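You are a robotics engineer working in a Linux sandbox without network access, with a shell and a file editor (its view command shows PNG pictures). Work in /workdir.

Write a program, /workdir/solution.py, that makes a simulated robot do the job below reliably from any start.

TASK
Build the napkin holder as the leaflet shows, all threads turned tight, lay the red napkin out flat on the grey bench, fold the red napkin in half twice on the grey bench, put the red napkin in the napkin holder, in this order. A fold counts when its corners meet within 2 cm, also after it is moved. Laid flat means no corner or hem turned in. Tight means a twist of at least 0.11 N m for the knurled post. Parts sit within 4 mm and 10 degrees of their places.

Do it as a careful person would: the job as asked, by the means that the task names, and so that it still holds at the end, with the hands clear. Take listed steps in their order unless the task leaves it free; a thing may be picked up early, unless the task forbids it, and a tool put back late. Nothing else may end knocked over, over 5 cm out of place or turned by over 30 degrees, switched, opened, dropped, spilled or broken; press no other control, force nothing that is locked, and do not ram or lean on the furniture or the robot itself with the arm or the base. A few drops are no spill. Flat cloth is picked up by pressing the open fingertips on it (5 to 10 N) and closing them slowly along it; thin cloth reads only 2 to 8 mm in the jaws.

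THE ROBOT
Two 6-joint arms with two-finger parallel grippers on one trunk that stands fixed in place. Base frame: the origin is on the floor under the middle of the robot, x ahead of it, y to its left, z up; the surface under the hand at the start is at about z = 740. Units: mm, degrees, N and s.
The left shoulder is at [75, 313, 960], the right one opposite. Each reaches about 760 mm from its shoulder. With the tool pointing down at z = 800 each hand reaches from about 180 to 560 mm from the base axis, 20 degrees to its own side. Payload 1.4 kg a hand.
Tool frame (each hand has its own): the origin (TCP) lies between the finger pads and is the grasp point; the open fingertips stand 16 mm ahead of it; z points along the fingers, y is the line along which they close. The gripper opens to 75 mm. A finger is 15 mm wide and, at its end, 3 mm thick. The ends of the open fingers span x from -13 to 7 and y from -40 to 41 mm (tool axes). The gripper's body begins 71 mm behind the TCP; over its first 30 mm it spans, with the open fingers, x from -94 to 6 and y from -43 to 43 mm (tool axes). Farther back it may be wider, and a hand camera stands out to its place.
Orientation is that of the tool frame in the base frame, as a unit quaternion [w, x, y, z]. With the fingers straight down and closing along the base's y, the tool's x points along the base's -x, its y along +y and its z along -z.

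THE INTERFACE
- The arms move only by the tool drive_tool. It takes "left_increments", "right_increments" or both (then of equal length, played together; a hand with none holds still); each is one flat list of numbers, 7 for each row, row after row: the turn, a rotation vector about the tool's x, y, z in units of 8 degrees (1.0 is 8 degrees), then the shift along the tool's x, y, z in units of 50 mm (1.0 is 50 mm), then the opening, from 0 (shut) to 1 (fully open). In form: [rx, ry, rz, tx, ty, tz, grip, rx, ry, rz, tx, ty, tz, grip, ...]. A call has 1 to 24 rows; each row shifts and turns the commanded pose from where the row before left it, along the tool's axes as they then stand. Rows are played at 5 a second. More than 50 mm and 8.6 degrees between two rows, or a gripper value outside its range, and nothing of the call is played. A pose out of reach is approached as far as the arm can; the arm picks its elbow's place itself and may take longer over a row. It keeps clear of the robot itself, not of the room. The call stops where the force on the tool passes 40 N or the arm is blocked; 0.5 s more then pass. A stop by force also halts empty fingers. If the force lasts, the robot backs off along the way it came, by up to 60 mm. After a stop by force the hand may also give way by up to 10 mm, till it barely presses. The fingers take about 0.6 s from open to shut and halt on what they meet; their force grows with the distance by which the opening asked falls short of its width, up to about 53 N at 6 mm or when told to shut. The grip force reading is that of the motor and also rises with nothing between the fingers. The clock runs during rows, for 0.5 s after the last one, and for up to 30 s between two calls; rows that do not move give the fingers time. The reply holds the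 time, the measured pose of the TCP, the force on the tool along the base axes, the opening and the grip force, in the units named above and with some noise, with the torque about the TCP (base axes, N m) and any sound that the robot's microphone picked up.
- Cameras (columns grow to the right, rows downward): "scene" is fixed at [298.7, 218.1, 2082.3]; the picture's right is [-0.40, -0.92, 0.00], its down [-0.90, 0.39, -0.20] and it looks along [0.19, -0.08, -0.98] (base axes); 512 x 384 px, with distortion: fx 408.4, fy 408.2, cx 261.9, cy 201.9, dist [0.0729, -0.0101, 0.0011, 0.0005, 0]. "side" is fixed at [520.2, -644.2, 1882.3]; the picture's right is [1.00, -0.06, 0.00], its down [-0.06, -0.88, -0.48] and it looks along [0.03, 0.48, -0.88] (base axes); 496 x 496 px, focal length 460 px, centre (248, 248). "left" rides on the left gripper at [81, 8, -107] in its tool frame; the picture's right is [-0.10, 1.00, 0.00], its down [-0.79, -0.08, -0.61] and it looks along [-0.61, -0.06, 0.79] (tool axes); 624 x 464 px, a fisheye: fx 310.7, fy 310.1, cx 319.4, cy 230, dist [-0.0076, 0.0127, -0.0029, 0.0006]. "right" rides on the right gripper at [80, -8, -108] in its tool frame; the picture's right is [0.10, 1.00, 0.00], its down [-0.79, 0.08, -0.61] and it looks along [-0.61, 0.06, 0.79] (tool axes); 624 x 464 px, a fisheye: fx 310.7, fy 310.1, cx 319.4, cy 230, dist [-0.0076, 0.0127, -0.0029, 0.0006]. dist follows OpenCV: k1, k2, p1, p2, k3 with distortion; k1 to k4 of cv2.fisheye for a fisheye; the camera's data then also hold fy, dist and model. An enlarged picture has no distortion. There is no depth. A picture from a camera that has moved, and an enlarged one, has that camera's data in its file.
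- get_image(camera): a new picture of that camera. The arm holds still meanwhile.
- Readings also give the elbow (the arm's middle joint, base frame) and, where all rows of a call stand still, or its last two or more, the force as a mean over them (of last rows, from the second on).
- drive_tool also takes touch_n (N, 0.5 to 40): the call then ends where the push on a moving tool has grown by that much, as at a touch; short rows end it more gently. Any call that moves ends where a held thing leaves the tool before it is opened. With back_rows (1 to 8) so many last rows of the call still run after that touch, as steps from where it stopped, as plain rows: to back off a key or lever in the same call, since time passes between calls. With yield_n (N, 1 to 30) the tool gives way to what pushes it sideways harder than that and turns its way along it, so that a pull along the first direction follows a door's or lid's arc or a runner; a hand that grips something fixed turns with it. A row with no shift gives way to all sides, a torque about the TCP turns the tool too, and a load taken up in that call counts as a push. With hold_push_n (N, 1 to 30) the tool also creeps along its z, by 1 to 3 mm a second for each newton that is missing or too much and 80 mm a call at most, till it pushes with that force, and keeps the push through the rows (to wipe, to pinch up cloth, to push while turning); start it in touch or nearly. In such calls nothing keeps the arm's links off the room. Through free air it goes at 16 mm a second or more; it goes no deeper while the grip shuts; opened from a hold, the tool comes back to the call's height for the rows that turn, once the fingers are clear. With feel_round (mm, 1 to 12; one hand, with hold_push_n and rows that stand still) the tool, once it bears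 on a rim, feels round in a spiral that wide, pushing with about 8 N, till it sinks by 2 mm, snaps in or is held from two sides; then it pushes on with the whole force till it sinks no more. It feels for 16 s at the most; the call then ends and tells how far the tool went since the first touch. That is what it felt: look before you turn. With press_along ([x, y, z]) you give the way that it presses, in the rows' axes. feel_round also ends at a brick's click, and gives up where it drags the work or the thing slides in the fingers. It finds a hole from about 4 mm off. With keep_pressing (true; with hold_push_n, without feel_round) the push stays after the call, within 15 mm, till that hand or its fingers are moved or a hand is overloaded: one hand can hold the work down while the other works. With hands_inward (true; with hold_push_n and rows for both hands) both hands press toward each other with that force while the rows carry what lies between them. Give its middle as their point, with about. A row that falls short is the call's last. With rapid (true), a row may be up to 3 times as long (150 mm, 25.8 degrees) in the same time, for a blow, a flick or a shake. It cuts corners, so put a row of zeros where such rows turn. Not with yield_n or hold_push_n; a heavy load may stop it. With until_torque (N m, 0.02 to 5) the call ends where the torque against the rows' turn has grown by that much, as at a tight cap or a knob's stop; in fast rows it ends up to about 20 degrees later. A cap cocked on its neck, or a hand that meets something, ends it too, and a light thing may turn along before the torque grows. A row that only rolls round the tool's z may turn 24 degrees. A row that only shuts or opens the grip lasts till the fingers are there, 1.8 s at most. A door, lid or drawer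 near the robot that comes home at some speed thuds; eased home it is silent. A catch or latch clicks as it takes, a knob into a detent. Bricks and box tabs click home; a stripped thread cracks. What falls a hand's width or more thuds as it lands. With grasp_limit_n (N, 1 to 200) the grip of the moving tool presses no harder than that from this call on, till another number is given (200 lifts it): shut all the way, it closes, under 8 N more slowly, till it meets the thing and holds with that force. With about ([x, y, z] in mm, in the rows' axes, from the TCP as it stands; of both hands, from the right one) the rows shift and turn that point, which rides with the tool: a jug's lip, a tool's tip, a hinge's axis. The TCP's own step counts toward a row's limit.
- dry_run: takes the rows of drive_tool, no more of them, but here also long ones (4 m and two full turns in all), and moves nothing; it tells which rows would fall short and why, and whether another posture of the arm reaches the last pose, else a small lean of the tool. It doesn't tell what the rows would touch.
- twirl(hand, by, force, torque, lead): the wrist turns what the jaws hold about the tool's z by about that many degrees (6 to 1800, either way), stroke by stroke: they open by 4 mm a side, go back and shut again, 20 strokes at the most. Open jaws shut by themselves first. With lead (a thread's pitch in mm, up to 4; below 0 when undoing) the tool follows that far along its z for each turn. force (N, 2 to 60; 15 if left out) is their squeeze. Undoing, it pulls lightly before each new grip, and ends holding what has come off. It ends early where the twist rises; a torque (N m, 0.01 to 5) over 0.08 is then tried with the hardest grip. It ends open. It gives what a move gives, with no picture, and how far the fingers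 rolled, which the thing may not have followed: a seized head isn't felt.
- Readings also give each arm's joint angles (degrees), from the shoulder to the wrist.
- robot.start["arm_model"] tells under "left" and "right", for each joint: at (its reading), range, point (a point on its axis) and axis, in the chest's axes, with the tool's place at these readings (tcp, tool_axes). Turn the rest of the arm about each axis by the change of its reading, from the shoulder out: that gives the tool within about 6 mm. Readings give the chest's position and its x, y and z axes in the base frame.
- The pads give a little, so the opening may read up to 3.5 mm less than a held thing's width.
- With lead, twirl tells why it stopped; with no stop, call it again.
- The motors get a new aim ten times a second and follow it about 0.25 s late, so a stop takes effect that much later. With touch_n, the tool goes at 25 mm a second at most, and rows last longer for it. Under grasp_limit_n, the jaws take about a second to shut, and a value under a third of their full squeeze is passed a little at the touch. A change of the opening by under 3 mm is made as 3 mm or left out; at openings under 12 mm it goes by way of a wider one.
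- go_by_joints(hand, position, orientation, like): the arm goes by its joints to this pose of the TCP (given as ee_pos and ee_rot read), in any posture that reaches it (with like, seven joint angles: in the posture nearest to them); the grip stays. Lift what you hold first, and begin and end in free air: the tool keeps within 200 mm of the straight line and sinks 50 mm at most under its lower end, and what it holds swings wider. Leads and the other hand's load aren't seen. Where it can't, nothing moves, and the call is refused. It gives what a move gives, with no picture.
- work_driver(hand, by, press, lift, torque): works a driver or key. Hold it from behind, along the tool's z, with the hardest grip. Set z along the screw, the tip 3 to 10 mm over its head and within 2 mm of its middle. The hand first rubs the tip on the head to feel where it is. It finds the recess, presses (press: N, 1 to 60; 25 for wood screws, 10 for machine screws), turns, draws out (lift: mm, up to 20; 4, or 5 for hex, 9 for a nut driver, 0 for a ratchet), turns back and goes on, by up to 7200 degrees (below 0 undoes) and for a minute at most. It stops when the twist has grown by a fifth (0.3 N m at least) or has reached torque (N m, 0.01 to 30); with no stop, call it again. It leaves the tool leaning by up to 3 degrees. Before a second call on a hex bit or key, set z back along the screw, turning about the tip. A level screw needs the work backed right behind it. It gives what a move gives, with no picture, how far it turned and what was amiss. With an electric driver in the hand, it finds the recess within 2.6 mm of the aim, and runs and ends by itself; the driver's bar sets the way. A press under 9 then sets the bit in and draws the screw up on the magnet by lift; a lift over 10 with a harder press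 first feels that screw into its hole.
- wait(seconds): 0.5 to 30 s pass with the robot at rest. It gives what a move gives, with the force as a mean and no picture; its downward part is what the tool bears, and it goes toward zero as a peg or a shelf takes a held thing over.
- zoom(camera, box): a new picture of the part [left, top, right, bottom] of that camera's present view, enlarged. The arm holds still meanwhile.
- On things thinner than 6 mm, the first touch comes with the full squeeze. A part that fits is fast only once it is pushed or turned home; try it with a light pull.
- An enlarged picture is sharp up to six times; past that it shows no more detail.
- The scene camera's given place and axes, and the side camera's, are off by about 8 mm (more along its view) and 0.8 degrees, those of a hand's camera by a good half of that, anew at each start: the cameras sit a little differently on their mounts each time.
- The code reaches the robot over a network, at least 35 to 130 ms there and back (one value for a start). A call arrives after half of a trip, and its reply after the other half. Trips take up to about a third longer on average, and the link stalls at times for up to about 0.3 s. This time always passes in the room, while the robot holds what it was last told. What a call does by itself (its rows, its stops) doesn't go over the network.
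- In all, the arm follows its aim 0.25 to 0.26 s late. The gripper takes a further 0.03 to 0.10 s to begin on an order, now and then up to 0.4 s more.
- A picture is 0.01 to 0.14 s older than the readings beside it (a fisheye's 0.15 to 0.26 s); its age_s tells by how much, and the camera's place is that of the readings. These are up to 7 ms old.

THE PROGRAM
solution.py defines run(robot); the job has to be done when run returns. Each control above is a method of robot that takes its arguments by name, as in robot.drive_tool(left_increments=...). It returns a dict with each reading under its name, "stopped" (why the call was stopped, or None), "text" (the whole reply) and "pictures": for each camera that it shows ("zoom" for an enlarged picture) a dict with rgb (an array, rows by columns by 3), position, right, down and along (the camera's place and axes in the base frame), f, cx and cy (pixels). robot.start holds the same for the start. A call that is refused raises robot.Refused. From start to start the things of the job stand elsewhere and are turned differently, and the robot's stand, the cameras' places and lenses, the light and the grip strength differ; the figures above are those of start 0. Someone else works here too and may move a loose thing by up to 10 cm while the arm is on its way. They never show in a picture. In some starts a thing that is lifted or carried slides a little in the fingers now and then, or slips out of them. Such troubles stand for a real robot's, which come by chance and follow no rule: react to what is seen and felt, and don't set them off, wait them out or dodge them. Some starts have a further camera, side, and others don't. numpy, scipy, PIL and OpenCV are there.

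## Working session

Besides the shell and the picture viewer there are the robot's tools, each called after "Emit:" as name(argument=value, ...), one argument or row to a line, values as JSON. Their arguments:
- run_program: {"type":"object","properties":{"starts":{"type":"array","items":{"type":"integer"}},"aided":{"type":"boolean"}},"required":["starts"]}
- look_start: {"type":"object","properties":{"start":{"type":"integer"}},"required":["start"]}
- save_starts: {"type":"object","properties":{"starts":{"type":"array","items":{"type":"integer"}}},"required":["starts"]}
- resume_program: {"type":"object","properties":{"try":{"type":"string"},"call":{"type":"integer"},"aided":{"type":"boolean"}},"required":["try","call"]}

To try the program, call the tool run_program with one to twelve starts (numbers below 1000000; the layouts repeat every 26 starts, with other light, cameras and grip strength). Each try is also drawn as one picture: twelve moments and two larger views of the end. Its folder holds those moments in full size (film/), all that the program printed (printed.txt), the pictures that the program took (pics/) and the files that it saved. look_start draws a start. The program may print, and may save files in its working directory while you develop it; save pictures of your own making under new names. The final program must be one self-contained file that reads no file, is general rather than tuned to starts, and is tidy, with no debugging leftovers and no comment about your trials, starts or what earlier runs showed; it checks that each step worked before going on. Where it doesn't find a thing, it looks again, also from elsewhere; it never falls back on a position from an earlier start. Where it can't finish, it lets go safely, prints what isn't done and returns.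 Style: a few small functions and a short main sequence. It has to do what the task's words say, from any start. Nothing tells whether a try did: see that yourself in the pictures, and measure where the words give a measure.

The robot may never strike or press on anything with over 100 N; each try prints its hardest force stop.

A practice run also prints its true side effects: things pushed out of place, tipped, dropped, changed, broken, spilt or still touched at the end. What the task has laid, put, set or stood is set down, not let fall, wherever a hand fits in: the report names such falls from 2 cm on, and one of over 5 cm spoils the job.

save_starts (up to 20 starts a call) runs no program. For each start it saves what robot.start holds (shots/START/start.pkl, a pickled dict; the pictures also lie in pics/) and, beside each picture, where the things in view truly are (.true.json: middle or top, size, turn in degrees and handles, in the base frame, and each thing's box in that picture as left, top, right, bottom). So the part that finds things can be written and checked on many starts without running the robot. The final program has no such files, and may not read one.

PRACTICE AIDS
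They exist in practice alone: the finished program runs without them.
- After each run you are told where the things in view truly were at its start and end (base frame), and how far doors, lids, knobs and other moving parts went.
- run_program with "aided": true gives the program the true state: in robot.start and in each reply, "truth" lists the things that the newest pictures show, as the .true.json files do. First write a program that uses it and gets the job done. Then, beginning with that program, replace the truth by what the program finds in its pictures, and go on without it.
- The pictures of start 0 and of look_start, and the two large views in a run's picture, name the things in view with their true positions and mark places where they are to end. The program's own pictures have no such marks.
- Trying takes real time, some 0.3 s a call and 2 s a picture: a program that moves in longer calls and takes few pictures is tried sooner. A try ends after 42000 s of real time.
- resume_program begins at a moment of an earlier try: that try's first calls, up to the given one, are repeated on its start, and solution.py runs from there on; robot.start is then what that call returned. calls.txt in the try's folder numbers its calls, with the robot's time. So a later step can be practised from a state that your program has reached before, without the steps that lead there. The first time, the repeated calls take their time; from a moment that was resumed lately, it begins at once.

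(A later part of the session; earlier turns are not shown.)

Emit:
run_program(
  starts=[234,236,237,239,241,243,246,249,250,255,256,259],
  aided=true,
)

```text
start 234: the program ran to its end; ended at 2210 s after 1429 calls; force stops 1, the hardest at 52 N; side effects: none; picture: runs/174_start234/film.png
truly, at the start (base frame, mm): napkin holder middle [537.0, -248.0, 752.0], turned -5.0 degrees; name plate middle [352.0, 384.0, 769.0], turned -74.0 degrees; wire rail middle [519.0, 466.0, 778.0], turned -74.0 degrees; knurled post middle [588.0, 343.0, 751.0], turned -77.0 degrees; wire rail middle [538.0, 399.0, 778.0], turned -74.0 degrees; knurled post middle [347.0, 472.0, 757.0], turned 119.0 degrees; red napkin middle [464.0, 161.0, 760.0], its own corners [[499.0, 186.0, 740.0], [564.0, 106.0, 744.0], [428.0, 88.0, 741.0], [367.0, 278.0, 741.0]], 23% lying open; grey bench top [648.0, 80.0, 740.0], turned -90.0 degrees; napkin holder top [537.0, -248.0, 752.0], turned -5.0 degrees; rail board middle [476.0, 418.0, 755.0], turned -74.0 degrees
truly, at the end (base frame, mm): napkin holder middle [415.0, -190.0, 752.0], turned -24.0 degrees; name plate middle [361.0, -309.0, 772.0], turned 156.0 degrees; wire rail middle [296.0, -137.0, 782.0], turned 156.0 degrees; knurled post middle [523.0, -97.0, 780.0], turned 36.0 degrees; wire rail middle [533.0, -244.0, 782.0], turned 156.0 degrees; knurled post middle [414.0, -47.0, 780.0], turned -22.0 degrees; red napkin middle [433.0, -199.0, 754.0], its own corners [[552.0, -148.0, 754.0], [545.0, -151.0, 756.0], [549.0, -148.0, 753.0], [550.0, -149.0, 754.0]], 26% lying open; grey bench top [648.0, 80.0, 740.0], turned -90.0 degrees; napkin holder top [415.0, -190.0, 752.0], turned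 -24.0 degrees; rail board middle [473.0, 419.0, 755.0], turned -75.0 degrees
drag BUILT15 1:23 r 2:47 r 3:42 r 4:81 H 5:99 FLAT27 6:99 F [a pinch did not take] 7:88 [the napkin does not lie flat] 8:88 H 9:98 FLAT37 10:98 F [a pinch did not take] 11:91 F 12:(7,18) b-1,-1,-1 w 13:(8,17) b-0,-0,-2 w 14:(5,16) b-2,-1,-4 w 15:(3,9) b3,-1,-3 [the corners of the first fol] 16:(3,9) u 17:79 H 18:95 s 19:97 FLAT58 20:97 F 21:(4,6) b-2,-0,-0 w 22:(9,10) b4,6,3 T 23:(9,10) b3,4,4 F 24:<16> e12 drag 25:<16> e12 STOW 26:<7> e9 DONE70 STOW15 27:<8> e9 STOW11 28:<8> e9 STOW11 29:<9> e9 STOW11 30:<8> e7 END | 80min

start 236: the program ran to its end; ended at 1461 s after 989 calls; force stops 0; side effects: none; picture: runs/174_start236/film.png
truly, at the start (base frame, mm): napkin holder middle [501.0, -301.0, 752.0], turned -152.0 degrees; name plate middle [334.0, 392.0, 769.0], turned -69.0 degrees; wire rail middle [491.0, 491.0, 778.0], turned -69.0 degrees; knurled post middle [388.0, 492.0, 757.0], turned -115.0 degrees; wire rail middle [517.0, 426.0, 778.0], turned -69.0 degrees; knurled post middle [673.0, 387.0, 751.0], turned 4.0 degrees; red napkin middle [492.0, 147.0, 760.0], its own corners [[519.0, 202.0, 741.0], [597.0, 111.0, 741.0], [521.0, 47.0, 741.0], [347.0, 227.0, 741.0]], 24% lying open; grey bench top [648.0, 80.0, 740.0], turned -90.0 degrees; napkin holder top [501.0, -301.0, 752.0], turned -152.0 degrees; rail board middle [453.0, 439.0, 755.0], turned -69.0 degrees
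truly, at the end (base frame, mm): napkin holder middle [422.0, -198.0, 752.0], turned -178.0 degrees; name plate middle [419.0, -68.0, 772.0], turned 2.0 degrees; wire rail middle [552.0, -194.0, 782.0], turned 2.0 degrees; knurled post middle [366.0, -330.0, 780.0], turned 84.0 degrees; wire rail middle [292.0, -202.0, 782.0], turned -178.0 degrees; knurled post middle [486.0, -326.0, 780.0], turned 159.0 degrees; red napkin middle [444.0, -207.0, 754.0], its own corners [[536.0, -115.0, 754.0], [536.0, -119.0, 754.0], [534.0, -121.0, 756.0], [531.0, -116.0, 753.0]], 26% lying open; grey bench top [648.0, 80.0, 740.0], turned -90.0 degrees; napkin holder top [422.0, -198.0, 752.0], turned -178.0 degrees; rail board middle [450.0, 436.0, 755.0], turned -68.0 degrees
drag BUILT16 1:28 r 2:76 H 3:100 FLAT21 4:100 F 5:(2,5) b-1,-0,1 w 6:(10,13) b11,9,6 T 7:(6,13) b12,10,5 F 8:<17> e10 drag [the holder is not where it w] 9:<17> e10 drag 10:<17> e10 STOW 11:<10> e9 DONE33 STOW20 12:<7> e29 STOW15 13:<7> e10 STOW15 14:<7> e10 STOW11 15:<7> e9 END | 45min

start 237: the program ran to its end; ended at 1368 s after 956 calls; force stops 1, the hardest at 40 N; side effects: none; picture: runs/174_start237/film.png
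truly, at the start (base frame, mm): napkin holder middle [508.0, -368.0, 752.0], turned 42.0 degrees; name plate middle [340.0, 391.0, 769.0], turned -103.0 degrees; wire rail middle [527.0, 383.0, 778.0], turned -103.0 degrees; knurled post middle [647.0, 407.0, 751.0], turned 43.0 degrees; wire rail middle [510.0, 315.0, 778.0], turned -103.0 degrees; knurled post middle [386.0, 378.0, 760.0], turned -58.0 degrees; red napkin middle [506.0, -6.0, 759.0], its own corners [[539.0, 16.0, 741.0], [593.0, -76.0, 742.0], [491.0, -103.0, 741.0], [377.0, 105.0, 741.0]], 24% lying open; grey bench top [648.0, -20.0, 740.0], turned -90.0 degrees; napkin holder top [508.0, -368.0, 752.0], turned 42.0 degrees; rail board middle [465.0, 361.0, 755.0], turned -103.0 degrees
truly, at the end (base frame, mm): napkin holder middle [435.0, -208.0, 752.0], turned -14.0 degrees; name plate middle [405.0, -334.0, 772.0], turned -14.0 degrees; wire rail middle [309.0, -178.0, 782.0], turned 166.0 degrees; knurled post middle [408.0, -68.0, 780.0], turned 41.0 degrees; wire rail middle [562.0, -239.0, 782.0], turned -14.0 degrees; knurled post middle [524.0, -96.0, 780.0], turned -111.0 degrees; red napkin middle [457.0, -251.0, 760.0], its own corners [[559.0, -245.0, 769.0], [538.0, -320.0, 798.0], [543.0, -149.0, 753.0], [578.0, -211.0, 753.0]], 28% lying open; grey bench top [648.0, -20.0, 740.0], turned -90.0 degrees; napkin holder top [435.0, -208.0, 752.0], turned -14.0 degrees; rail board middle [459.0, 358.0, 755.0], turned -105.0 degrees
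drag BUILT16 1:26 r 2:74 H 3:99 FLAT21 4:99 F 5:(5,9) b-0,-1,-0 w 6:(9,13) b8,7,5 T 7:(8,11) b9,8,4 F 8:<9> e10 drag 9:<9> e10 STOW 10:<7> e7 DONE32 STOW20 [a pinch did not take] 11:<7> e13 STOW [a pinch did not take] 12:<7> e15 STOW [a pinch did not take] 13:<6> e18 STOW 14:28 e105 END | 37min

start 239: the program ran to its end; ended at 2518 s after 1625 calls; force stops 0; side effects: none; picture: runs/174_start239/film.png
truly, at the start (base frame, mm): napkin holder middle [574.0, -336.0, 752.0], turned 9.0 degrees; name plate middle [350.0, 416.0, 769.0], turned -91.0 degrees; wire rail middle [534.0, 447.0, 778.0], turned -91.0 degrees; knurled post middle [640.0, 336.0, 757.0], turned -41.0 degrees; wire rail middle [533.0, 377.0, 778.0], turned -91.0 degrees; knurled post middle [488.0, 532.0, 751.0], turned -94.0 degrees; red napkin middle [533.0, 66.0, 758.0], its own corners [[567.0, 91.0, 741.0], [633.0, 8.0, 751.0], [538.0, -43.0, 741.0], [408.0, 171.0, 741.0]], 26% lying open; grey bench top [698.0, 30.0, 740.0], turned -90.0 degrees; napkin holder top [574.0, -336.0, 752.0], turned 9.0 degrees; rail board middle [478.0, 413.0, 755.0], turned -91.0 degrees
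truly, at the end (base frame, mm): napkin holder middle [434.0, -190.0, 752.0], turned 3.0 degrees; name plate middle [440.0, -320.0, 772.0], turned 3.0 degrees; wire rail middle [304.0, -197.0, 781.0], turned -177.0 degrees; knurled post middle [487.0, -57.0, 780.0], turned -62.0 degrees; wire rail middle [564.0, -183.0, 781.0], turned 3.0 degrees; knurled post middle [367.0, -63.0, 780.0], turned -108.0 degrees; red napkin middle [490.0, 171.0, 745.0], its own corners [[331.0, 323.0, 768.0], [335.0, 13.0, 752.0], [554.0, -7.0, 742.0], [573.0, 282.0, 743.0]], 62% lying open; grey bench top [698.0, 30.0, 740.0], turned -90.0 degrees; napkin holder top [434.0, -190.0, 752.0], turned 3.0 degrees; rail board middle [473.0, 410.0, 755.0], turned -92.0 degrees; teal t-shirt middle [932.0, 200.0, 781.0], its own corners (two of the hem, then the upper outer ends) [[888.0, 64.0, 742.0], [913.0, 200.0, 741.0], [1009.0, 114.0, 743.0], [853.0, 130.0, 741.0]], the middle of its top edge [941.0, 339.0, 749.0], 13% lying open; leaflet middle [938.0, -177.0, 873.0], turned -98.0 degrees
drag BUILT16 1:26 r 2:78 H 3:100 FLAT21 4:100 F 5:(3,11) b-0,-1,0 w 6:(5,14) b8,8,3 T 7:(4,13) b8,8,2 F 8:<17> e10 drag 9:<17> e10 drag 10:<17> e10 STOW 11:<16> e24 STOW11 12:<25> e38 STOW11 13:<45> e44 R15 14:(16,21) e55 [the corners of the second fo] 15:(16,21) drag 16:(16,21) drag 17:(16,21) u 18:41 r* 19:30 r 20:17 r* 21:29 r 22:55 r 23:53 r 24:55 r 25:60 i* 26:60 i* 27:60 r 28:59 r 29:79 i* 30:79 i* 31:79 r 32:80 r 33:29 r* 34:32 r 35:42 r* 36:28 r 37:45 r STOPPED END | 87min

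start 241: the program ran to its end; ended at 2409 s after 1513 calls; force stops 2, the hardest at 48 N; side effects: none; picture: runs/174_start241/film.png
truly, at the start (base frame, mm): napkin holder middle [378.0, -262.0, 752.0], turned -8.0 degrees; name plate middle [306.0, 424.0, 769.0], turned -99.0 degrees; wire rail middle [492.0, 428.0, 778.0], turned -99.0 degrees; knurled post middle [431.0, 280.0, 751.0], turned 63.0 degrees; wire rail middle [480.0, 359.0, 778.0], turned -99.0 degrees; knurled post middle [402.0, 241.0, 751.0], turned -81.0 degrees; red napkin middle [360.0, 31.0, 759.0], its own corners [[412.0, 88.0, 740.0], [462.0, -13.0, 747.0], [355.0, -49.0, 741.0], [248.0, 133.0, 741.0]], 26% lying open; grey bench top [548.0, 30.0, 740.0], turned -90.0 degrees; napkin holder top [378.0, -262.0, 752.0], turned -8.0 degrees; rail board middle [432.0, 402.0, 755.0], turned -99.0 degrees; teal t-shirt middle [782.0, 200.0, 781.0], its own corners (two of the hem, then the upper outer ends) [[738.0, 64.0, 742.0], [763.0, 200.0, 741.0], [859.0, 114.0, 743.0], [703.0, 130.0, 741.0]], the middle of its top edge [791.0, 339.0, 749.0], 13% lying open
truly, at the end (base frame, mm): napkin holder middle [312.0, -279.0, 752.0], turned -3.0 degrees; name plate middle [305.0, -409.0, 772.0], turned -3.0 degrees; wire rail middle [182.0, -271.0, 782.0], turned -3.0 degrees; knurled post middle [379.0, -152.0, 780.0], turned -87.0 degrees; wire rail middle [441.0, -286.0, 782.0], turned 177.0 degrees; knurled post middle [259.0, -146.0, 780.0], turned -139.0 degrees; red napkin middle [399.0, 89.0, 742.0], its own corners [[477.0, -102.0, 741.0], [493.0, 268.0, 741.0], [493.0, 276.0, 747.0], [477.0, -90.0, 746.0]], 51% lying open; grey bench top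 [548.0, 30.0, 740.0], turned -90.0 degrees; napkin holder top [312.0, -279.0, 752.0], turned -3.0 degrees; rail board middle [428.0, 409.0, 755.0], turned -104.0 degrees
drag [a rail does not come up as i] BUILT17 1:38 r 2:37 r 3:71 H 4:83 s 5:86 s 6:96 s 7:92 s 8:97 H 9:91 i* 10:89 s 11:93 FLAT34 12:93 F 13:(6,18) b7,3,0 w 14:(20,24) b12,13,17 T 15:(20,24) b13,14,15 F 16:<26> e16 drag 17:<26> e15 STOW [a pinch did not take] 18:<23> e35 [the corners of the second fo] 19:<23> drag 20:<23> u 21:(10,16) r 22:(6,31) r 23:20 r 24:36 r 25:22 r 26:28 r 27:32 r 28:27 r 29:29 r 30:55 r 31:70 H 32:96 FLAT83 33:96 F STOPPED END | 85min

start 243: the program ran to its end; ended at 2090 s after 1311 calls; force stops 1, the hardest at 46 N; side effects: none; picture: runs/174_start243/film.png
truly, at the start (base frame, mm): napkin holder middle [418.0, -387.0, 752.0], turned 17.0 degrees; name plate middle [310.0, 366.0, 769.0], turned -106.0 degrees; wire rail middle [496.0, 350.0, 778.0], turned -106.0 degrees; knurled post middle [395.0, 349.0, 760.0], turned 24.0 degrees; wire rail middle [477.0, 283.0, 778.0], turned -106.0 degrees; knurled post middle [515.0, 385.0, 758.0], turned 97.0 degrees; red napkin middle [368.0, 50.0, 757.0], its own corners [[406.0, 94.0, 740.0], [479.0, 15.0, 749.0], [350.0, -19.0, 741.0], [227.0, 154.0, 742.0]], 30% lying open; grey bench top [548.0, -20.0, 740.0], turned -90.0 degrees; napkin holder top [418.0, -387.0, 752.0], turned 17.0 degrees; rail board middle [433.0, 331.0, 755.0], turned -106.0 degrees
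truly, at the end (base frame, mm): napkin holder middle [447.0, -250.0, 752.0], turned -4.0 degrees; name plate middle [438.0, -380.0, 772.0], turned -4.0 degrees; wire rail middle [318.0, -241.0, 782.0], turned 176.0 degrees; knurled post middle [397.0, -116.0, 780.0], turned -15.0 degrees; wire rail middle [577.0, -260.0, 781.0], turned -4.0 degrees; knurled post middle [517.0, -125.0, 780.0], turned -114.0 degrees; red napkin middle [468.0, -253.0, 754.0], its own corners [[569.0, -173.0, 756.0], [568.0, -177.0, 757.0], [567.0, -173.0, 753.0], [568.0, -174.0, 755.0]], 26% lying open; grey bench top [548.0, -20.0, 740.0], turned -90.0 degrees; napkin holder top [447.0, -250.0, 752.0], turned -4.0 degrees; rail board middle [429.0, 331.0, 755.0], turned -107.0 degrees
[the left hand missed a post] [a post slipped out of the le] [a post slipped out of the le] BUILT18 1:30 r 2:58 H 3:96 FLAT23 4:96 F 5:(7,8) b-1,-1,1 w 6:(10,13) b10,9,7 T 7:(11,13) b12,9,5 F 8:<42> e34 [the corners of the second fo] 9:<42> u 10:44 r 11:49 r 12:74 H 13:98 FLAT41 14:98 F 15:(3,4) b0,0,1 w 16:(1,10) b1,6,8 T 17:(1,9) b0,4,7 F 18:<10> e11 drag 19:<10> e11 drag 20:<10> e11 drag 21:<10> e11 STOW 22:<6> e12 DONE59 STOW15 23:<6> e8 STOW11 24:<6> e9 STOW11 25:<7> e13 STOW11 26:<6> e6 END | 72min

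start 246: the program ran to its end; ended at 2594 s after 1589 calls; force stops 0; side effects: none; picture: runs/174_start246/film.png
truly, at the start (base frame, mm): napkin holder middle [445.0, -282.0, 752.0], turned 172.0 degrees; name plate middle [314.0, 375.0, 769.0], turned -80.0 degrees; wire rail middle [488.0, 443.0, 778.0], turned -80.0 degrees; knurled post middle [474.0, 325.0, 757.0], turned -40.0 degrees; wire rail middle [501.0, 374.0, 778.0], turned -80.0 degrees; knurled post middle [360.0, 364.0, 760.0], turned -10.0 degrees; red napkin middle [422.0, 35.0, 756.0], its own corners [[463.0, 67.0, 741.0], [518.0, -34.0, 741.0], [389.0, -40.0, 741.0], [320.0, 163.0, 741.0]], 34% lying open; grey bench top [598.0, -20.0, 740.0], turned -90.0 degrees; napkin holder top [445.0, -282.0, 752.0], turned 172.0 degrees; rail board middle [440.0, 399.0, 755.0], turned -80.0 degrees
truly, at the end (base frame, mm): napkin holder middle [444.0, -284.0, 752.0], turned -175.0 degrees; name plate middle [432.0, -155.0, 772.0], turned 5.0 degrees; wire rail middle [573.0, -272.0, 782.0], turned -175.0 degrees; knurled post middle [516.0, -408.0, 780.0], turned -108.0 degrees; wire rail middle [314.0, -296.0, 782.0], turned 5.0 degrees; knurled post middle [396.0, -419.0, 780.0], turned -65.0 degrees; red napkin middle [484.0, 109.0, 745.0], its own corners [[476.0, 241.0, 751.0], [583.0, 9.0, 745.0], [399.0, -115.0, 746.0], [338.0, 199.0, 741.0]], 59% lying open; grey bench top [598.0, -20.0, 740.0], turned -90.0 degrees; napkin holder top [444.0, -284.0, 752.0], turned -175.0 degrees; rail board middle [438.0, 396.0, 755.0], turned -78.0 degrees; teal t-shirt middle [832.0, 150.0, 781.0], its own corners (two of the hem, then the upper outer ends) [[788.0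, 14.0, 742.0], [813.0, 150.0, 741.0], [909.0, 64.0, 743.0], [753.0, 80.0, 741.0]], the middle of its top edge [841.0, 289.0, 749.0], 13% lying open; leaflet middle [824.0, -278.0, 873.0], turned -96.0 degrees
drag BUILT17 1:34 r 2:35 r 3:67 H 4:95 s 5:98 s 6:96 s 7:96 s 8:99 H 9:87 s 10:91 s 11:89 s 12:93 s 13:91 r 14:68 r 15:75 H 16:97 s 17:99 FLAT41 18:99 F 19:(3,33) b1,1,-1 w 20:(13,37) b10,10,4 T 21:(9,37) b5,4,4 w* 22:(8,42) b7,15,7 F 23:(5,37) e19 drag 24:(5,37) e19 STOW 25:(16,24) e54 STOW11 26:27 e60 STOW11 27:28 e94 [the corners of the second fo] 28:28 r* 29:28 drag 30:28 r 31:17 r* 32:27 r 33:30 r 34:37 r 35:27 r 36:30 r 37:39 r STOPPED END | 87min

start 249: the program ran to its end; ended at 2329 s after 1551 calls; force stops 6, the hardest at 46 N; side effects: napkin is still touched; picture: runs/174_start249/film.png
truly, at the start (base frame, mm): napkin holder middle [527.0, -359.0, 752.0], turned 10.0 degrees; name plate middle [333.0, 286.0, 769.0], turned -87.0 degrees; wire rail middle [514.0, 330.0, 778.0], turned -87.0 degrees; knurled post middle [370.0, 302.0, 760.0], turned -138.0 degrees; wire rail middle [517.0, 260.0, 778.0], turned -87.0 degrees; knurled post middle [531.0, 365.0, 760.0], turned 108.0 degrees; red napkin middle [469.0, 54.0, 759.0], its own corners [[535.0, 93.0, 744.0], [538.0, -31.0, 751.0], [440.0, -50.0, 741.0], [378.0, 185.0, 741.0]], 27% lying open; grey bench top [648.0, -70.0, 740.0], turned -90.0 degrees; napkin holder top [527.0, -359.0, 752.0], turned 10.0 degrees; rail board middle [461.0, 292.0, 755.0], turned -87.0 degrees
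truly, at the end (base frame, mm): napkin holder middle [406.0, -441.0, 752.0], turned -28.0 degrees; name plate middle [344.0, -556.0, 772.0], turned 152.0 degrees; wire rail middle [292.0, -380.0, 782.0], turned -28.0 degrees; knurled post middle [521.0, -355.0, 780.0], turned 178.0 degrees; wire rail middle [521.0, -503.0, 782.0], turned 152.0 degrees; knurled post middle [415.0, -298.0, 780.0], turned -128.0 degrees; red napkin middle [429.0, 23.0, 746.0], its own corners [[356.0, 181.0, 741.0], [356.0, 169.0, 748.0], [604.0, -10.0, 741.0], [599.0, 23.0, 741.0]], 40% lying open; grey bench top [648.0, -70.0, 740.0], turned -90.0 degrees; napkin holder top [406.0, -441.0, 752.0], turned -28.0 degrees; rail board middle [456.0, 290.0, 755.0], turned -87.0 degrees; teal t-shirt middle [882.0, 100.0, 781.0], its own corners (two of the hem, then the upper outer ends) [[838.0, -36.0, 742.0], [863.0, 100.0, 741.0], [959.0, 14.0, 743.0], [803.0, 30.0, 741.0]], the middle of its top edge [891.0, 239.0, 749.0], 13% lying open
drag BUILT16 1:27 r 2:73 H 3:96 FLAT21 4:96 F [a pinch did not take] 5:86 [the napkin does not lie flat] 6:86 H 7:97 FLAT30 8:97 F 9:(3,4) b1,1,-1 w 10:(10,13) b8,10,11 T 11:(9,13) b8,10,11 F 12:<14> e16 drag 13:<14> e16 drag 14:<14> e15 drag 15:<14> e15 STOW 16:<23> e32 STOW11 17:<23> e34 STOW15 18:<24> e38 [the hands cannot take the fo] 19:<24> r* 20:25 drag 21:25 r 22:44 r 23:65 H 24:92 s 25:97 FLAT64 26:97 F 27:(1,18) b-1,-1,-0 w 28:(4,20) b5,6,3 T 29:(5,19) b8,4,4 w 30:(21,21) b8,10,14 F [a pinch did not take] 31:(22,31) b2,9,17 F [a pinch did not take] STOPPED END | 91min

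start 250: the program ran to its end; ended at 1468 s after 1057 calls; force stops 1, the hardest at 40 N; side effects: none; picture: runs/174_start250/film.png
truly, at the start (base frame, mm): napkin holder middle [538.0, -457.0, 752.0], turned 99.0 degrees; name plate middle [363.0, 298.0, 769.0], turned -88.0 degrees; wire rail middle [544.0, 339.0, 778.0], turned -88.0 degrees; knurled post middle [608.0, 300.0, 760.0], turned -59.0 degrees; wire rail middle [546.0, 269.0, 778.0], turned -88.0 degrees; knurled post middle [441.0, 125.0, 751.0], turned -63.0 degrees; red napkin middle [543.0, -75.0, 758.0], its own corners [[575.0, -11.0, 741.0], [653.0, -103.0, 745.0], [507.0, -134.0, 741.0], [419.0, 35.0, 741.0]], 32% lying open; grey bench top [698.0, -120.0, 740.0], turned -90.0 degrees; napkin holder top [538.0, -457.0, 752.0], turned 99.0 degrees; rail board middle [490.0, 302.0, 755.0], turned -88.0 degrees
truly, at the end (base frame, mm): napkin holder middle [432.0, -222.0, 752.0], turned 62.0 degrees; name plate middle [546.0, -284.0, 772.0], turned -118.0 degrees; wire rail middle [370.0, -336.0, 782.0], turned 62.0 degrees; knurled post middle [346.0, -108.0, 780.0], turned -135.0 degrees; wire rail middle [493.0, -108.0, 782.0], turned -118.0 degrees; knurled post middle [289.0, -213.0, 780.0], turned 27.0 degrees; red napkin middle [430.0, -226.0, 755.0], its own corners [[555.0, -216.0, 753.0], [536.0, -207.0, 776.0], [559.0, -218.0, 755.0], [555.0, -213.0, 754.0]], 26% lying open; grey bench top [698.0, -120.0, 740.0], turned -90.0 degrees; napkin holder top [432.0, -222.0, 752.0], turned 62.0 degrees; rail board middle [485.0, 300.0, 755.0], turned -88.0 degrees
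drag BUILT17 1:32 r 2:69 r 3:74 H 4:99 FLAT24 5:99 F 6:(4,22) b0,1,-0 w 7:(13,28) b11,9,10 T 8:(11,27) b8,5,11 T 9:(10,26) b8,5,10 F 10:<27> e16 drag 11:<27> e16 drag [the holder cannot be brought] 12:<27> e15 STOW 13:<27> e13 DONE37 STOW 14:<30> e12 STOW11 [a pinch did not take] 15:<33> e20 noplan END | 42min

start 255: the program ran to its end; ended at 1929 s after 1264 calls; force stops 6, the hardest at 54 N; side effects: none; picture: runs/174_start255/film.png
truly, at the start (base frame, mm): napkin holder middle [452.0, -365.0, 752.0], turned -25.0 degrees; name plate middle [220.0, 283.0, 769.0], turned -82.0 degrees; wire rail middle [396.0, 342.0, 778.0], turned -82.0 degrees; knurled post middle [342.0, 221.0, 757.0], turned -28.0 degrees; wire rail middle [406.0, 273.0, 778.0], turned -82.0 degrees; knurled post middle [401.0, 136.0, 751.0], turned -104.0 degrees; red napkin middle [457.0, -10.0, 757.0], its own corners [[494.0, 35.0, 741.0], [542.0, -74.0, 744.0], [451.0, -112.0, 741.0], [341.0, 107.0, 741.0]], 30% lying open; grey bench top [548.0, -70.0, 740.0], turned -90.0 degrees; napkin holder top [452.0, -365.0, 752.0], turned -25.0 degrees; rail board middle [347.0, 300.0, 755.0], turned -82.0 degrees
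truly, at the end (base frame, mm): napkin holder middle [427.0, -223.0, 752.0], turned 5.0 degrees; name plate middle [438.0, -352.0, 772.0], turned -175.0 degrees; wire rail middle [298.0, -234.0, 782.0], turned 5.0 degrees; knurled post middle [356.0, -99.0, 780.0], turned -87.0 degrees; wire rail middle [557.0, -212.0, 782.0], turned -175.0 degrees; knurled post middle [476.0, -88.0, 780.0], turned -63.0 degrees; red napkin middle [458.0, -256.0, 760.0], its own corners [[545.0, -265.0, 753.0], [559.0, -279.0, 755.0], [518.0, -128.0, 754.0], [517.0, -131.0, 753.0]], 27% lying open; grey bench top [548.0, -70.0, 740.0], turned -90.0 degrees; napkin holder top [427.0, -223.0, 752.0], turned 5.0 degrees; rail board middle [342.0, 294.0, 755.0], turned -81.0 degrees
drag BUILT16 1:30 r 2:36 r 3:28 r 4:28 r 5:27 r 6:72 H 7:94 s 8:98 i* 9:97 FLAT35 10:97 F 11:(2,11) b-0,1,-1 w 12:(10,11) b6,3,-1 w 13:(11,18) b11,5,-1 T 14:(13,17) b12,5,-1 F 15:<21> e25 R 16:<14> e12 drag 17:<14> e13 drag [the holder cannot be brought] 18:<14> e12 drag [the holder cannot be brought] 19:<14> e13 R20 20:<16> e13 drag 21:<16> e13 STOW 22:<12> e13 DONE54 STOW11 23:(14,19) e51 STOW15 [a pinch did not take] 24:(2,20) e60 STOW15 [a pinch did not take] 25:(4,20) e60 STOW11 [a pinch did not take] 26:(3,20) e60 END | 60min

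start 256: the program ran to its end; ended at 2589 s after 1618 calls; force stops 4, the hardest at 87 N; side effects: none; picture: runs/174_start256/film.png
truly, at the start (base frame, mm): napkin holder middle [478.0, -291.0, 752.0], turned -147.0 degrees; name plate middle [372.0, 369.0, 769.0], turned -83.0 degrees; wire rail middle [550.0, 426.0, 778.0], turned -83.0 degrees; knurled post middle [367.0, 436.0, 760.0], turned -142.0 degrees; wire rail middle [558.0, 356.0, 778.0], turned -83.0 degrees; knurled post middle [434.0, 427.0, 760.0], turned 92.0 degrees; red napkin middle [513.0, 63.0, 757.0], its own corners [[544.0, 105.0, 741.0], [617.0, 36.0, 755.0], [494.0, -29.0, 741.0], [369.0, 146.0, 741.0]], 30% lying open; grey bench top [648.0, 30.0, 740.0], turned -90.0 degrees; napkin holder top [478.0, -291.0, 752.0], turned -147.0 degrees; rail board middle [500.0, 384.0, 755.0], turned -83.0 degrees
truly, at the end (base frame, mm): napkin holder middle [415.0, -183.0, 752.0], turned -166.0 degrees; name plate middle [385.0, -56.0, 772.0], turned 14.0 degrees; wire rail middle [541.0, -153.0, 782.0], turned 14.0 degrees; knurled post middle [504.0, -295.0, 780.0], turned -69.0 degrees; wire rail middle [289.0, -214.0, 781.0], turned 14.0 degrees; knurled post middle [388.0, -324.0, 780.0], turned -114.0 degrees; red napkin middle [431.0, -180.0, 754.0], its own corners [[494.0, -66.0, 756.0], [485.0, -90.0, 755.0], [470.0, -67.0, 767.0], [492.0, -70.0, 753.0]], 26% lying open; grey bench top [648.0, 30.0, 740.0], turned -90.0 degrees; napkin holder top [415.0, -183.0, 752.0], turned -166.0 degrees; rail board middle [496.0, 380.0, 755.0], turned -82.0 degrees
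drag BUILT17 1:30 r 2:78 H 3:83 s 4:86 s 5:82 H 6:77 s 7:77 s 8:94 s 9:97 r 10:79 i* 11:79 H 12:92 s 13:98 FLAT35 14:98 F 15:(4,11) b0,1,-1 w 16:(10,11) b7,7,-1 T 17:(11,11) b7,8,0 F 18:<16> e12 drag 19:<16> e12 drag 20:<16> e12 STOW 21:(8,18) e91 [the corners of the second fo] 22:(8,18) r* 23:27 drag 24:27 r 25:34 r 26:51 r 27:66 i* 28:65 i* 29:65 r 30:70 H 31:95 i* 32:95 s 33:99 FLAT67 34:99 F 35:(10,23) b1,1,0 w 36:(15,20) b8,10,9 T 37:(14,20) b8,11,10 F 38:<23> e17 drag 39:<23> e17 STOW 40:<26> e10 DONE77 STOW15 41:<26> e21 STOW11 [a pinch did not take] 42:<30> e29 noplan END | 81min

start 259: the program ran to its end; ended at 1590 s after 1152 calls; force stops 4, the hardest at 50 N; side effects: none; picture: runs/174_start259/film.png
truly, at the start (base frame, mm): napkin holder middle [522.0, -330.0, 752.0], turned 104.0 degrees; name plate middle [371.0, 409.0, 769.0], turned -93.0 degrees; wire rail middle [555.0, 436.0, 778.0], turned -93.0 degrees; knurled post middle [398.0, 469.0, 760.0], turned -95.0 degrees; wire rail middle [552.0, 366.0, 778.0], turned -93.0 degrees; knurled post middle [517.0, 316.0, 757.0], turned -33.0 degrees; red napkin middle [513.0, 93.0, 760.0], its own corners [[560.0, 121.0, 740.0], [586.0, 7.0, 745.0], [486.0, 6.0, 741.0], [432.0, 248.0, 741.0]], 25% lying open; grey bench top [698.0, 30.0, 740.0], turned -90.0 degrees; napkin holder top [522.0, -330.0, 752.0], turned 104.0 degrees; rail board middle [499.0, 403.0, 755.0], turned -93.0 degrees
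truly, at the end (base frame, mm): napkin holder middle [434.0, -176.0, 752.0], turned 83.0 degrees; name plate middle [565.0, -190.0, 772.0], turned -97.0 degrees; wire rail middle [419.0, -305.0, 781.0], turned -97.0 degrees; knurled post middle [298.0, -221.0, 780.0], turned 148.0 degrees; wire rail middle [448.0, -47.0, 781.0], turned -96.0 degrees; knurled post middle [312.0, -101.0, 780.0], turned 14.0 degrees; red napkin middle [441.0, -178.0, 756.0], its own corners [[541.0, -116.0, 753.0], [521.0, -87.0, 759.0], [539.0, -90.0, 753.0], [538.0, -94.0, 753.0]], 26% lying open; grey bench top [698.0, 30.0, 740.0], turned -90.0 degrees; napkin holder top [434.0, -176.0, 752.0], turned 83.0 degrees; rail board middle [495.0, 398.0, 755.0], turned -94.0 degrees
drag [the holder is not where it w] BUILT16 1:25 r 2:42 r 3:43 r 4:75 H 5:95 i* [the right hand is blocked] 6:94 s 7:98 FLAT28 8:98 F 9:(4,11) b1,2,-1 w 10:(12,19) b9,7,11 T 11:(12,19) b9,8,10 F 12:<40> e17 drag 13:<40> e17 STOW 14:<25> e13 DONE41 STOW15 15:<13> e11 STOW15 16:<12> e11 STOW 17:<18> e10 STOW 18:<36> e25 END | 50min
```

```bash
cd /workdir; cat src/g_cloth.py; cat dev/vc.py; grep -n "def mont" -A12 dev/util.py
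```

```text
# ---------------------------------------------------------------- seeing the napkin

NAPKIN, DIAGONAL, CLOTH_Z = 375.0, 530.0, BENCH_Z + 2
STRIPES, FIRST_STRIPE, UNEVEN = 50.0, 38.5, 3.7  # from stripe to stripe; from a hem to the first, and how much more or less at opposite hems
# A kink of the outline. `true` is near 1 at a flat corner of the napkin, and `likely` also at one of which just the plain end shows.
Tip = collections.namedtuple("Tip", "place ways angle true likely")
CURLED = 111.0  # a true corner whose outline is blunter has curled up or under


def redness(logs):
    """High on the napkin, low on its stripes, and about nil on grey and on wood."""
    return logs @ np.float32([1.0, -1.7, 0.7])


def square_to(way):
    return np.array([-way[1], way[0]])


def strip(start, way, steps, aside):
    """Points at steps along a way, each in a row that reaches aside."""
    return start + steps[:, None, None] * way + aside


def stripe_wave(reds, steps):
    """The stripes of a strip as a complex wave, whose angle tells where they lie."""
    profile = reds.mean(1)
    return (profile.mean() - profile) @ np.exp(2j * np.pi * steps / STRIPES)


def wave_shift(wave):
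    return np.angle(wave) * STRIPES / (2 * np.pi)


class Cloth:
    """The napkin as it lies in a plan of the bench."""

    def __init__(self, plan, grey):
        self.plan, self.level, cell = plan, plan.points[0, 0, 2], plan.cell
        red = redness(plan.logs - grey)
        self.red = red = (red - np.median(red[plan.seen & (red < 0.2)])) * plan.seen
        strong = cv2.morphologyEx(np.uint8(red > 0.35), cv2.MORPH_OPEN, disc(3 / cell))
        mask = cv2.morphologyEx(strong, cv2.MORPH_CLOSE, disc(16 / cell)) | cv2.dilate(strong, disc(16 / cell)) & (red > 0.08)
        mask = np.uint8(cv2.GaussianBlur(np.float32(mask), (0, 0), 2 / cell) > 0.7)
        contour = max(cv2.findContours(mask, cv2.RETR_EXTERNAL, cv2.CHAIN_APPROX_NONE)[0], key=cv2.contourArea, default=None)
        require(contour is not None and cv2.contourArea(contour) * cell ** 2 > 8000, "the napkin is not in sight")
        self.mask = cv2.drawContours(np.zeros_like(mask), [contour], 0, 1, -1)
        self.depth = cv2.distanceTransform(self.mask, cv2.DIST_L2, 5) * cell
        self.share = self.mask.sum() * (cell / NAPKIN) ** 2
        self.centre = plan.place(np.argwhere(self.mask).mean(0))
        line = ndimage.gaussian_filter1d(plan.place(contour[:, 0, ::-1]), 1.5, axis=0, mode="wrap")
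        gone = np.r_[0, np.cumsum(norm(np.diff(line, axis=0)))]
        self.outline = np.stack([np.interp(np.arange(0, gone[-1]), gone, c) for c in line.T], -1)
        slope = sum(part * cv2.Sobel(cv2.GaussianBlur(red, (0, 0), 1.5 / cell), -1, *order) for part, order in ((1, (0, 1)), (1j, (1, 0))))
        self.weave = slope ** 4 / (np.abs(slope) ** 2 + 1e-6) * (self.depth > 5)

    def read(self, image, points):
        cells = self.plan.cells(points)[..., ::-1]
        return sample(np.float32(image), cells.reshape(len(cells), -1, 2)).reshape(cells.shape[:-1])

    def squareness(self, where, way):
        """From -1 to 1, how well the stripes in a part of the plan run along and across a direction."""
        weave = self.weave[where]
        return (weave.sum() / complex(*unit(way)) ** 4).real / (np.abs(weave).sum() + 1e-3)

    def tips(self, arm=26):
        ahead, behind = (unit(np.roll(self.outline, s, 0) - self.outline) for s in (-arm, arm))
        angles = np.degrees(np.arccos(np.clip((ahead * behind).sum(1), -1, 1)))
        angles[self.read(self.mask, self.outline + 8 * unit(ahead + behind)) < 0.5] = 180
        kinks = np.flatnonzero((angles == ndimage.minimum_filter1d(angles, arm, mode="wrap")) & (angles < 155))
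        halves = (np.roll(kinks, -1) - kinks) % len(angles) // 2
        dog_ears = [self.tip((i + half) % len(angles), 150, half + 10) for i, half in zip(kinks, halves) if half < 35 and angles[i] > CURLED]
        return [self.tip(i, angles[i], 8 if angles[i] < CURLED else 24) for i in kinks] + [tip for tip in dog_ears if tip.true > 0.4]

    def tip(self, index, angle, skip):
        """Judged by the outline to both sides of a point, from `skip` away on."""
        sides = [np.take(self.outline, index + s * (skip + np.arange(44)), 0, mode="wrap") for s in (1, -1)]
        ways = np.array([unit(side[22:].mean(0) - side[:22].mean(0)) for side in sides])
        bent = max(np.ptp(side @ square_to(way)) for side, way in zip(sides, ways))
        place = sides[0].mean(0) + ways[0] * np.linalg.lstsq(np.c_[ways[0], -ways[1]], sides[1].mean(0) - sides[0].mean(0), rcond=None)[0][0]
        stripes = self.squareness(norm(self.plan.points[..., :2] - place) < 70, turn(Z, 45)[:2, :2] @ ways.sum(0))
        steps = np.arange(STRIPES) + max(12, 2 * skip - 36)
        tucks = [wave_shift(stripe_wave(self.read(self.red, strip(place, way, steps, steps[::4, None] * other)), steps - FIRST_STRIPE)) for way, other in (ways, ways[::-1])]
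        flaws = np.array([abs(ways[0] @ ways[1]) / 0.35, bent / 7, norm(place - self.outline[index]) / (1.5 * skip), (1 - stripes) / 0.7, *np.divide(tucks, 9)])
        true, inside = np.exp(-(flaws ** 4).sum()), self.depth > 2.5
        plain = np.percentile(np.r_[0, self.red[inside & (norm(self.plan.points[..., :2] - self.outline[index]) < 20)]], 8) / np.percentile(self.red[inside], 75)
        return Tip(place if flaws[2] < 0.7 else self.outline[index], ways, angle, true, max(true, 1 / (1 + np.exp(1 + angle / 40 - 4.6 * plain))))

    def rectangle(self):
        """The pose of the smallest rectangle round the napkin, with y along its longer sides, and its size."""
        middle, size, angle = cv2.minAreaRect(np.float32(self.outline))
        return flat_pose(*middle, angle + 90 * (size[0] > size[1])), np.sort(size)

    def side(self, way):
        """The rectangle's axis that is nearest to a direction, its middle, and its half size along that axis."""
        frame, size = self.rectangle()
        axis = np.abs(way @ frame[:2, :2]).argmax()
        return frame[:2, axis] * np.sign(frame[:2, axis] @ way), at(frame)[:2], size[axis] / 2

    def corner(self, way):
        return self.outline[np.argmax(self.outline @ way)]

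    def edge(self, near, outward):
        """Where a line through a point near the outline leaves the napkin."""
        line = near + np.arange(25, -60, -0.5)[:, None] * outward
        return line[np.argmax(self.read(self.mask, line) > 0.5)]

    def bow(self, a, b):
        """How far the outline strays from the straight line between two of its points."""
        return norm(np.linspace(a, b, 24)[:, None] - self.outline).min(1).max()

    def order(self, patch=27, play=3):
        """Up to 1, how well the stripes repeat all over the top layer. They do not where a part of it has flipped over."""
        (frame, size), period = self.rectangle(), int(STRIPES / 2)
        points = np.dstack(np.meshgrid(*(np.arange(8 - half, half - 8, 2) for half in size / 2))) @ frame[:2, :2].T + frame[:2, 3]
        red = cv2.GaussianBlur(self.read(self.red, points), (0, 0), 1.5)
        return min((cv2.matchTemplate(np.pad(image, play, "edge")[i + period:, j:][:patch + 2 * play, :patch + 2 * play], image[i:, j:][:patch, :patch].copy(),
                                      cv2.TM_CCOEFF_NORMED).max()
                    for image in (red, red.T) for i in range(0, len(image) - period - patch, 3) for j in range(0, image.shape[1] - patch, 3)), default=0)

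    def margin(self, way, aside=0.0):
        """How far the top layer's first stripe is from the edge that lies in a direction."""
        (outward, middle, half), steps = self.side(way), np.arange(22, 22 + 2 * STRIPES)
        edge = self.edge(middle + half * outward + aside * square_to(outward), outward)
        reds = self.read(self.red, strip(edge, -outward, steps, np.arange(-15, 16, 3)[:, None] * square_to(outward)))
        return STRIPES + wave_shift(stripe_wave(reds, steps))


def in_holder(room, places):
    return within(places @ np.eye(2, 3), room.holder, HOLDER_HALF)


def level(room, place):
    """The height of cloth that lies at a place, on the bench or in the holder."""
    return CLOTH_Z + HOLDER_TOP * in_holder(room, place)


def find_napkin(room):
    """Look at the napkin from above, with the hands out of the way."""
    park(room, *room.rig.hands)
    wide = room.rig.overview()
    rough = Cloth(bench_plan(room, wide, CLOTH_Z, 2.0), room.grey)
    low, high = rough.outline.min(0) - 30, rough.outline.max(0) + 30
    near = room.rig.zoom(wide, box(*zip(low, high), (CLOTH_Z,)))
    return Cloth(Plan(near, level(room, rough.centre), low, high, 1.0), room.grey)


def lies_still(room, cloth):
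    """Whether no red shows from above beside the place where the napkin lay."""
    plan = bench_plan(room, room.rig.overview(), CLOTH_Z, 3.0)
    red = plan.points[cv2.erode(np.uint8((redness(plan.logs - room.grey) > 0.5) & plan.seen), disc(1)) > 0][:, :2]
    return sum(cv2.pointPolygonTest(np.float32(cloth.outline[::4]), tuple(point), True) < -10 for point in red) * plan.cell ** 2 < 1000


def seen_shift(hand, cloth, pinch, guess, reach=18):
    """How far the hand's own camera finds the cloth round a pinch from where the plan has it. Raised cloth matches less well, and seems
    to lie farther from the camera; for an even pinch, only the shift along the closing way is then taken."""
    view = hand.picture()
    plan = Plan(view, cloth.level, pinch.place + guess[:2] - 64, pinch.place + guess[:2] + 64, 1.0)
    valid = plan.seen & ~shaded(plan, view, place_balls(hand.pose, hand_balls(hand.width)[:-8]))
    points = np.dstack(np.mgrid[:128 + 2 * reach, :128 + 2 * reach]) + plan.low - reach - guess[:2]
    scores = cv2.matchTemplate(cloth.read(cloth.red, points), cv2.GaussianBlur(redness(plan.logs), (0, 0), 1.5), cv2.TM_CCOEFF_NORMED, mask=np.uint8(valid))
    best = np.unravel_index(np.nan_to_num(scores).argmax(), scores.shape)
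    print("   seen", hand.name, reach - np.array(best), scores[best], valid.mean())
    trusted = np.outer(pinch.closing, pinch.closing) if pinch.even and scores[best] < 0.93 else np.eye(2)
    return guess + np.r_[trusted @ (reach - np.array(best)), 0.0] * (scores[best] > (0.96 if pinch.brim and guess.any() else 0.75))


def off_middle(hand, cloth, pinch):
    """By the stripes in the hand's picture, how far along its closing way the shut jaws stand from the cloth's point that was to be pinched."""
    view, tip, steps = hand.picture(), carry(hand.pose, FINGERTIPS)[:2], 27 + hand.width / 2 + np.arange(STRIPES)
    aside = np.arange(0, 16, 2)[:, None] * square_to(pinch.closing) * np.sign(square_to(pinch.closing) @ (cloth.centre - pinch.place))
    pulls = []
    for way in (pinch.closing, -pinch.closing):
        pixels = view.project(np.pad(strip(tip, way, steps, aside), [(0, 0), (0, 0), (0, 1)], constant_values=CLOTH_Z))
        seen = stripe_wave(redness(np.log(sample(view.rgb, pixels) + 20.0)), steps)
        planned = stripe_wave(cloth.read(cloth.red, strip(pinch.place, way, steps + pinch.opening / 2 - 2, aside)), steps)
        pulls.append(wave_shift(planned / seen))
    return (pulls[0] - pulls[1]) / 2
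import os
from util import *
def cl(run,name):
    v=kept(run,name); low,high=v.on_level(box((0,v.size[0]-1),(0,v.size[1]-1),(0,))[:,:2],742).min(0)[:2],v.on_level(box((0,v.size[0]-1),(0,v.size[1]-1),(0,))[:,:2],742).max(0)[:2]
    c=Cloth(Plan(v,getattr(v,"level",742),np.maximum(low,(120,-800)),np.minimum(high,(900,600)),1.0),v.grey); c.tc=(np.array(v.truth[0]['own_corners'])+v.off)[:,:2] if v.truth else []; c.open=v.truth[0]['lies_open'] if v.truth else 0
    c.marks=getattr(v,'marks',[])
    return c
def drawcloth(c,extra=(),scale=1.0,pad=40):
    im=c.plan.rgb.copy(); P=lambda p: tuple(int(round(v)) for v in c.plan.cells(p)[::-1])
    for p in c.outline[::3]: im[P(p)[::-1]]=(255,255,0)
    for t in c.tips:
        cv2.circle(im,P(t.place),2,(0,0,255),-1)
        if t.true>0.05: cv2.putText(im,'%d'%(t.true*100),P(t.place-14*unit(t.ways.sum(0))+[4,-10]),0,.5,(0,0,160),2)
    for i,p in enumerate(extra): cv2.circle(im,P(p),4,(0,255,0),1); cv2.putText(im,str(i),P(p),0,.5,(0,255,255),1)
    for a,b in getattr(c,'marks',[]): cv2.line(im,P(a),P(b),(255,255,255),2)
    u=c.plan.cells(c.outline); a=np.maximum(u.min(0)-pad,0).astype(int); b=(u.max(0)+pad).astype(int)
    return cv2.resize(im[a[0]:b[0],a[1]:b[1]],None,fx=scale,fy=scale,interpolation=cv2.INTER_CUBIC)
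```

```bash
cd /workdir/dev; cat > cornerv.py <<'E'
# cornerv.py cols RUN n n ... : close views of the widest corner pair
from vc import *
ims=[];lab=[]
for a in sys.argv[2:]:
    if '_start' in a: run=a; continue
    v=kept(run,'n%02d'%int(a)); tc=np.array(v.truth[0]['own_corners'])+v.off
    P=sorted((norm(tc[i]-tc[j]),i,j) for i,j in itertools.combinations(range(4),2))
    if P[0][0]>200: i=j=np.argmax(tc[:,2]); g=0
    else: g,i,j=P[-1] if P[-1][0]<70 else P[1]
    m=(tc[i]+tc[j])/2; plan=Plan(v,v.level,m[:2]-55,m[:2]+55,0.37); im=plan.rgb.copy()
    for p in tc:
        q=tuple(int(x) for x in plan.cells(p[:2])[::-1]); cv2.circle(im,q,3,(0,255,0),1); cv2.putText(im,'%d'%(p[2]-v.level+2),(q[0]+4,q[1]),0,.45,(0,0,255),1)
    ims.append(im); lab.append(f'{run[9:]}/{a} {g:.0f}')
mont(ims,'/workdir/a.png',int(sys.argv[1]),1,lab)
E
../py cornerv.py 5 174_start250 6 7 9 10 13 174_start256 35 36 37 38 40 174_start246 19 20 21 22 23 174_start259 9 10 11 12 14 174_start241 13 14 15 16 174_start249 27
```

```text
(no output)
```

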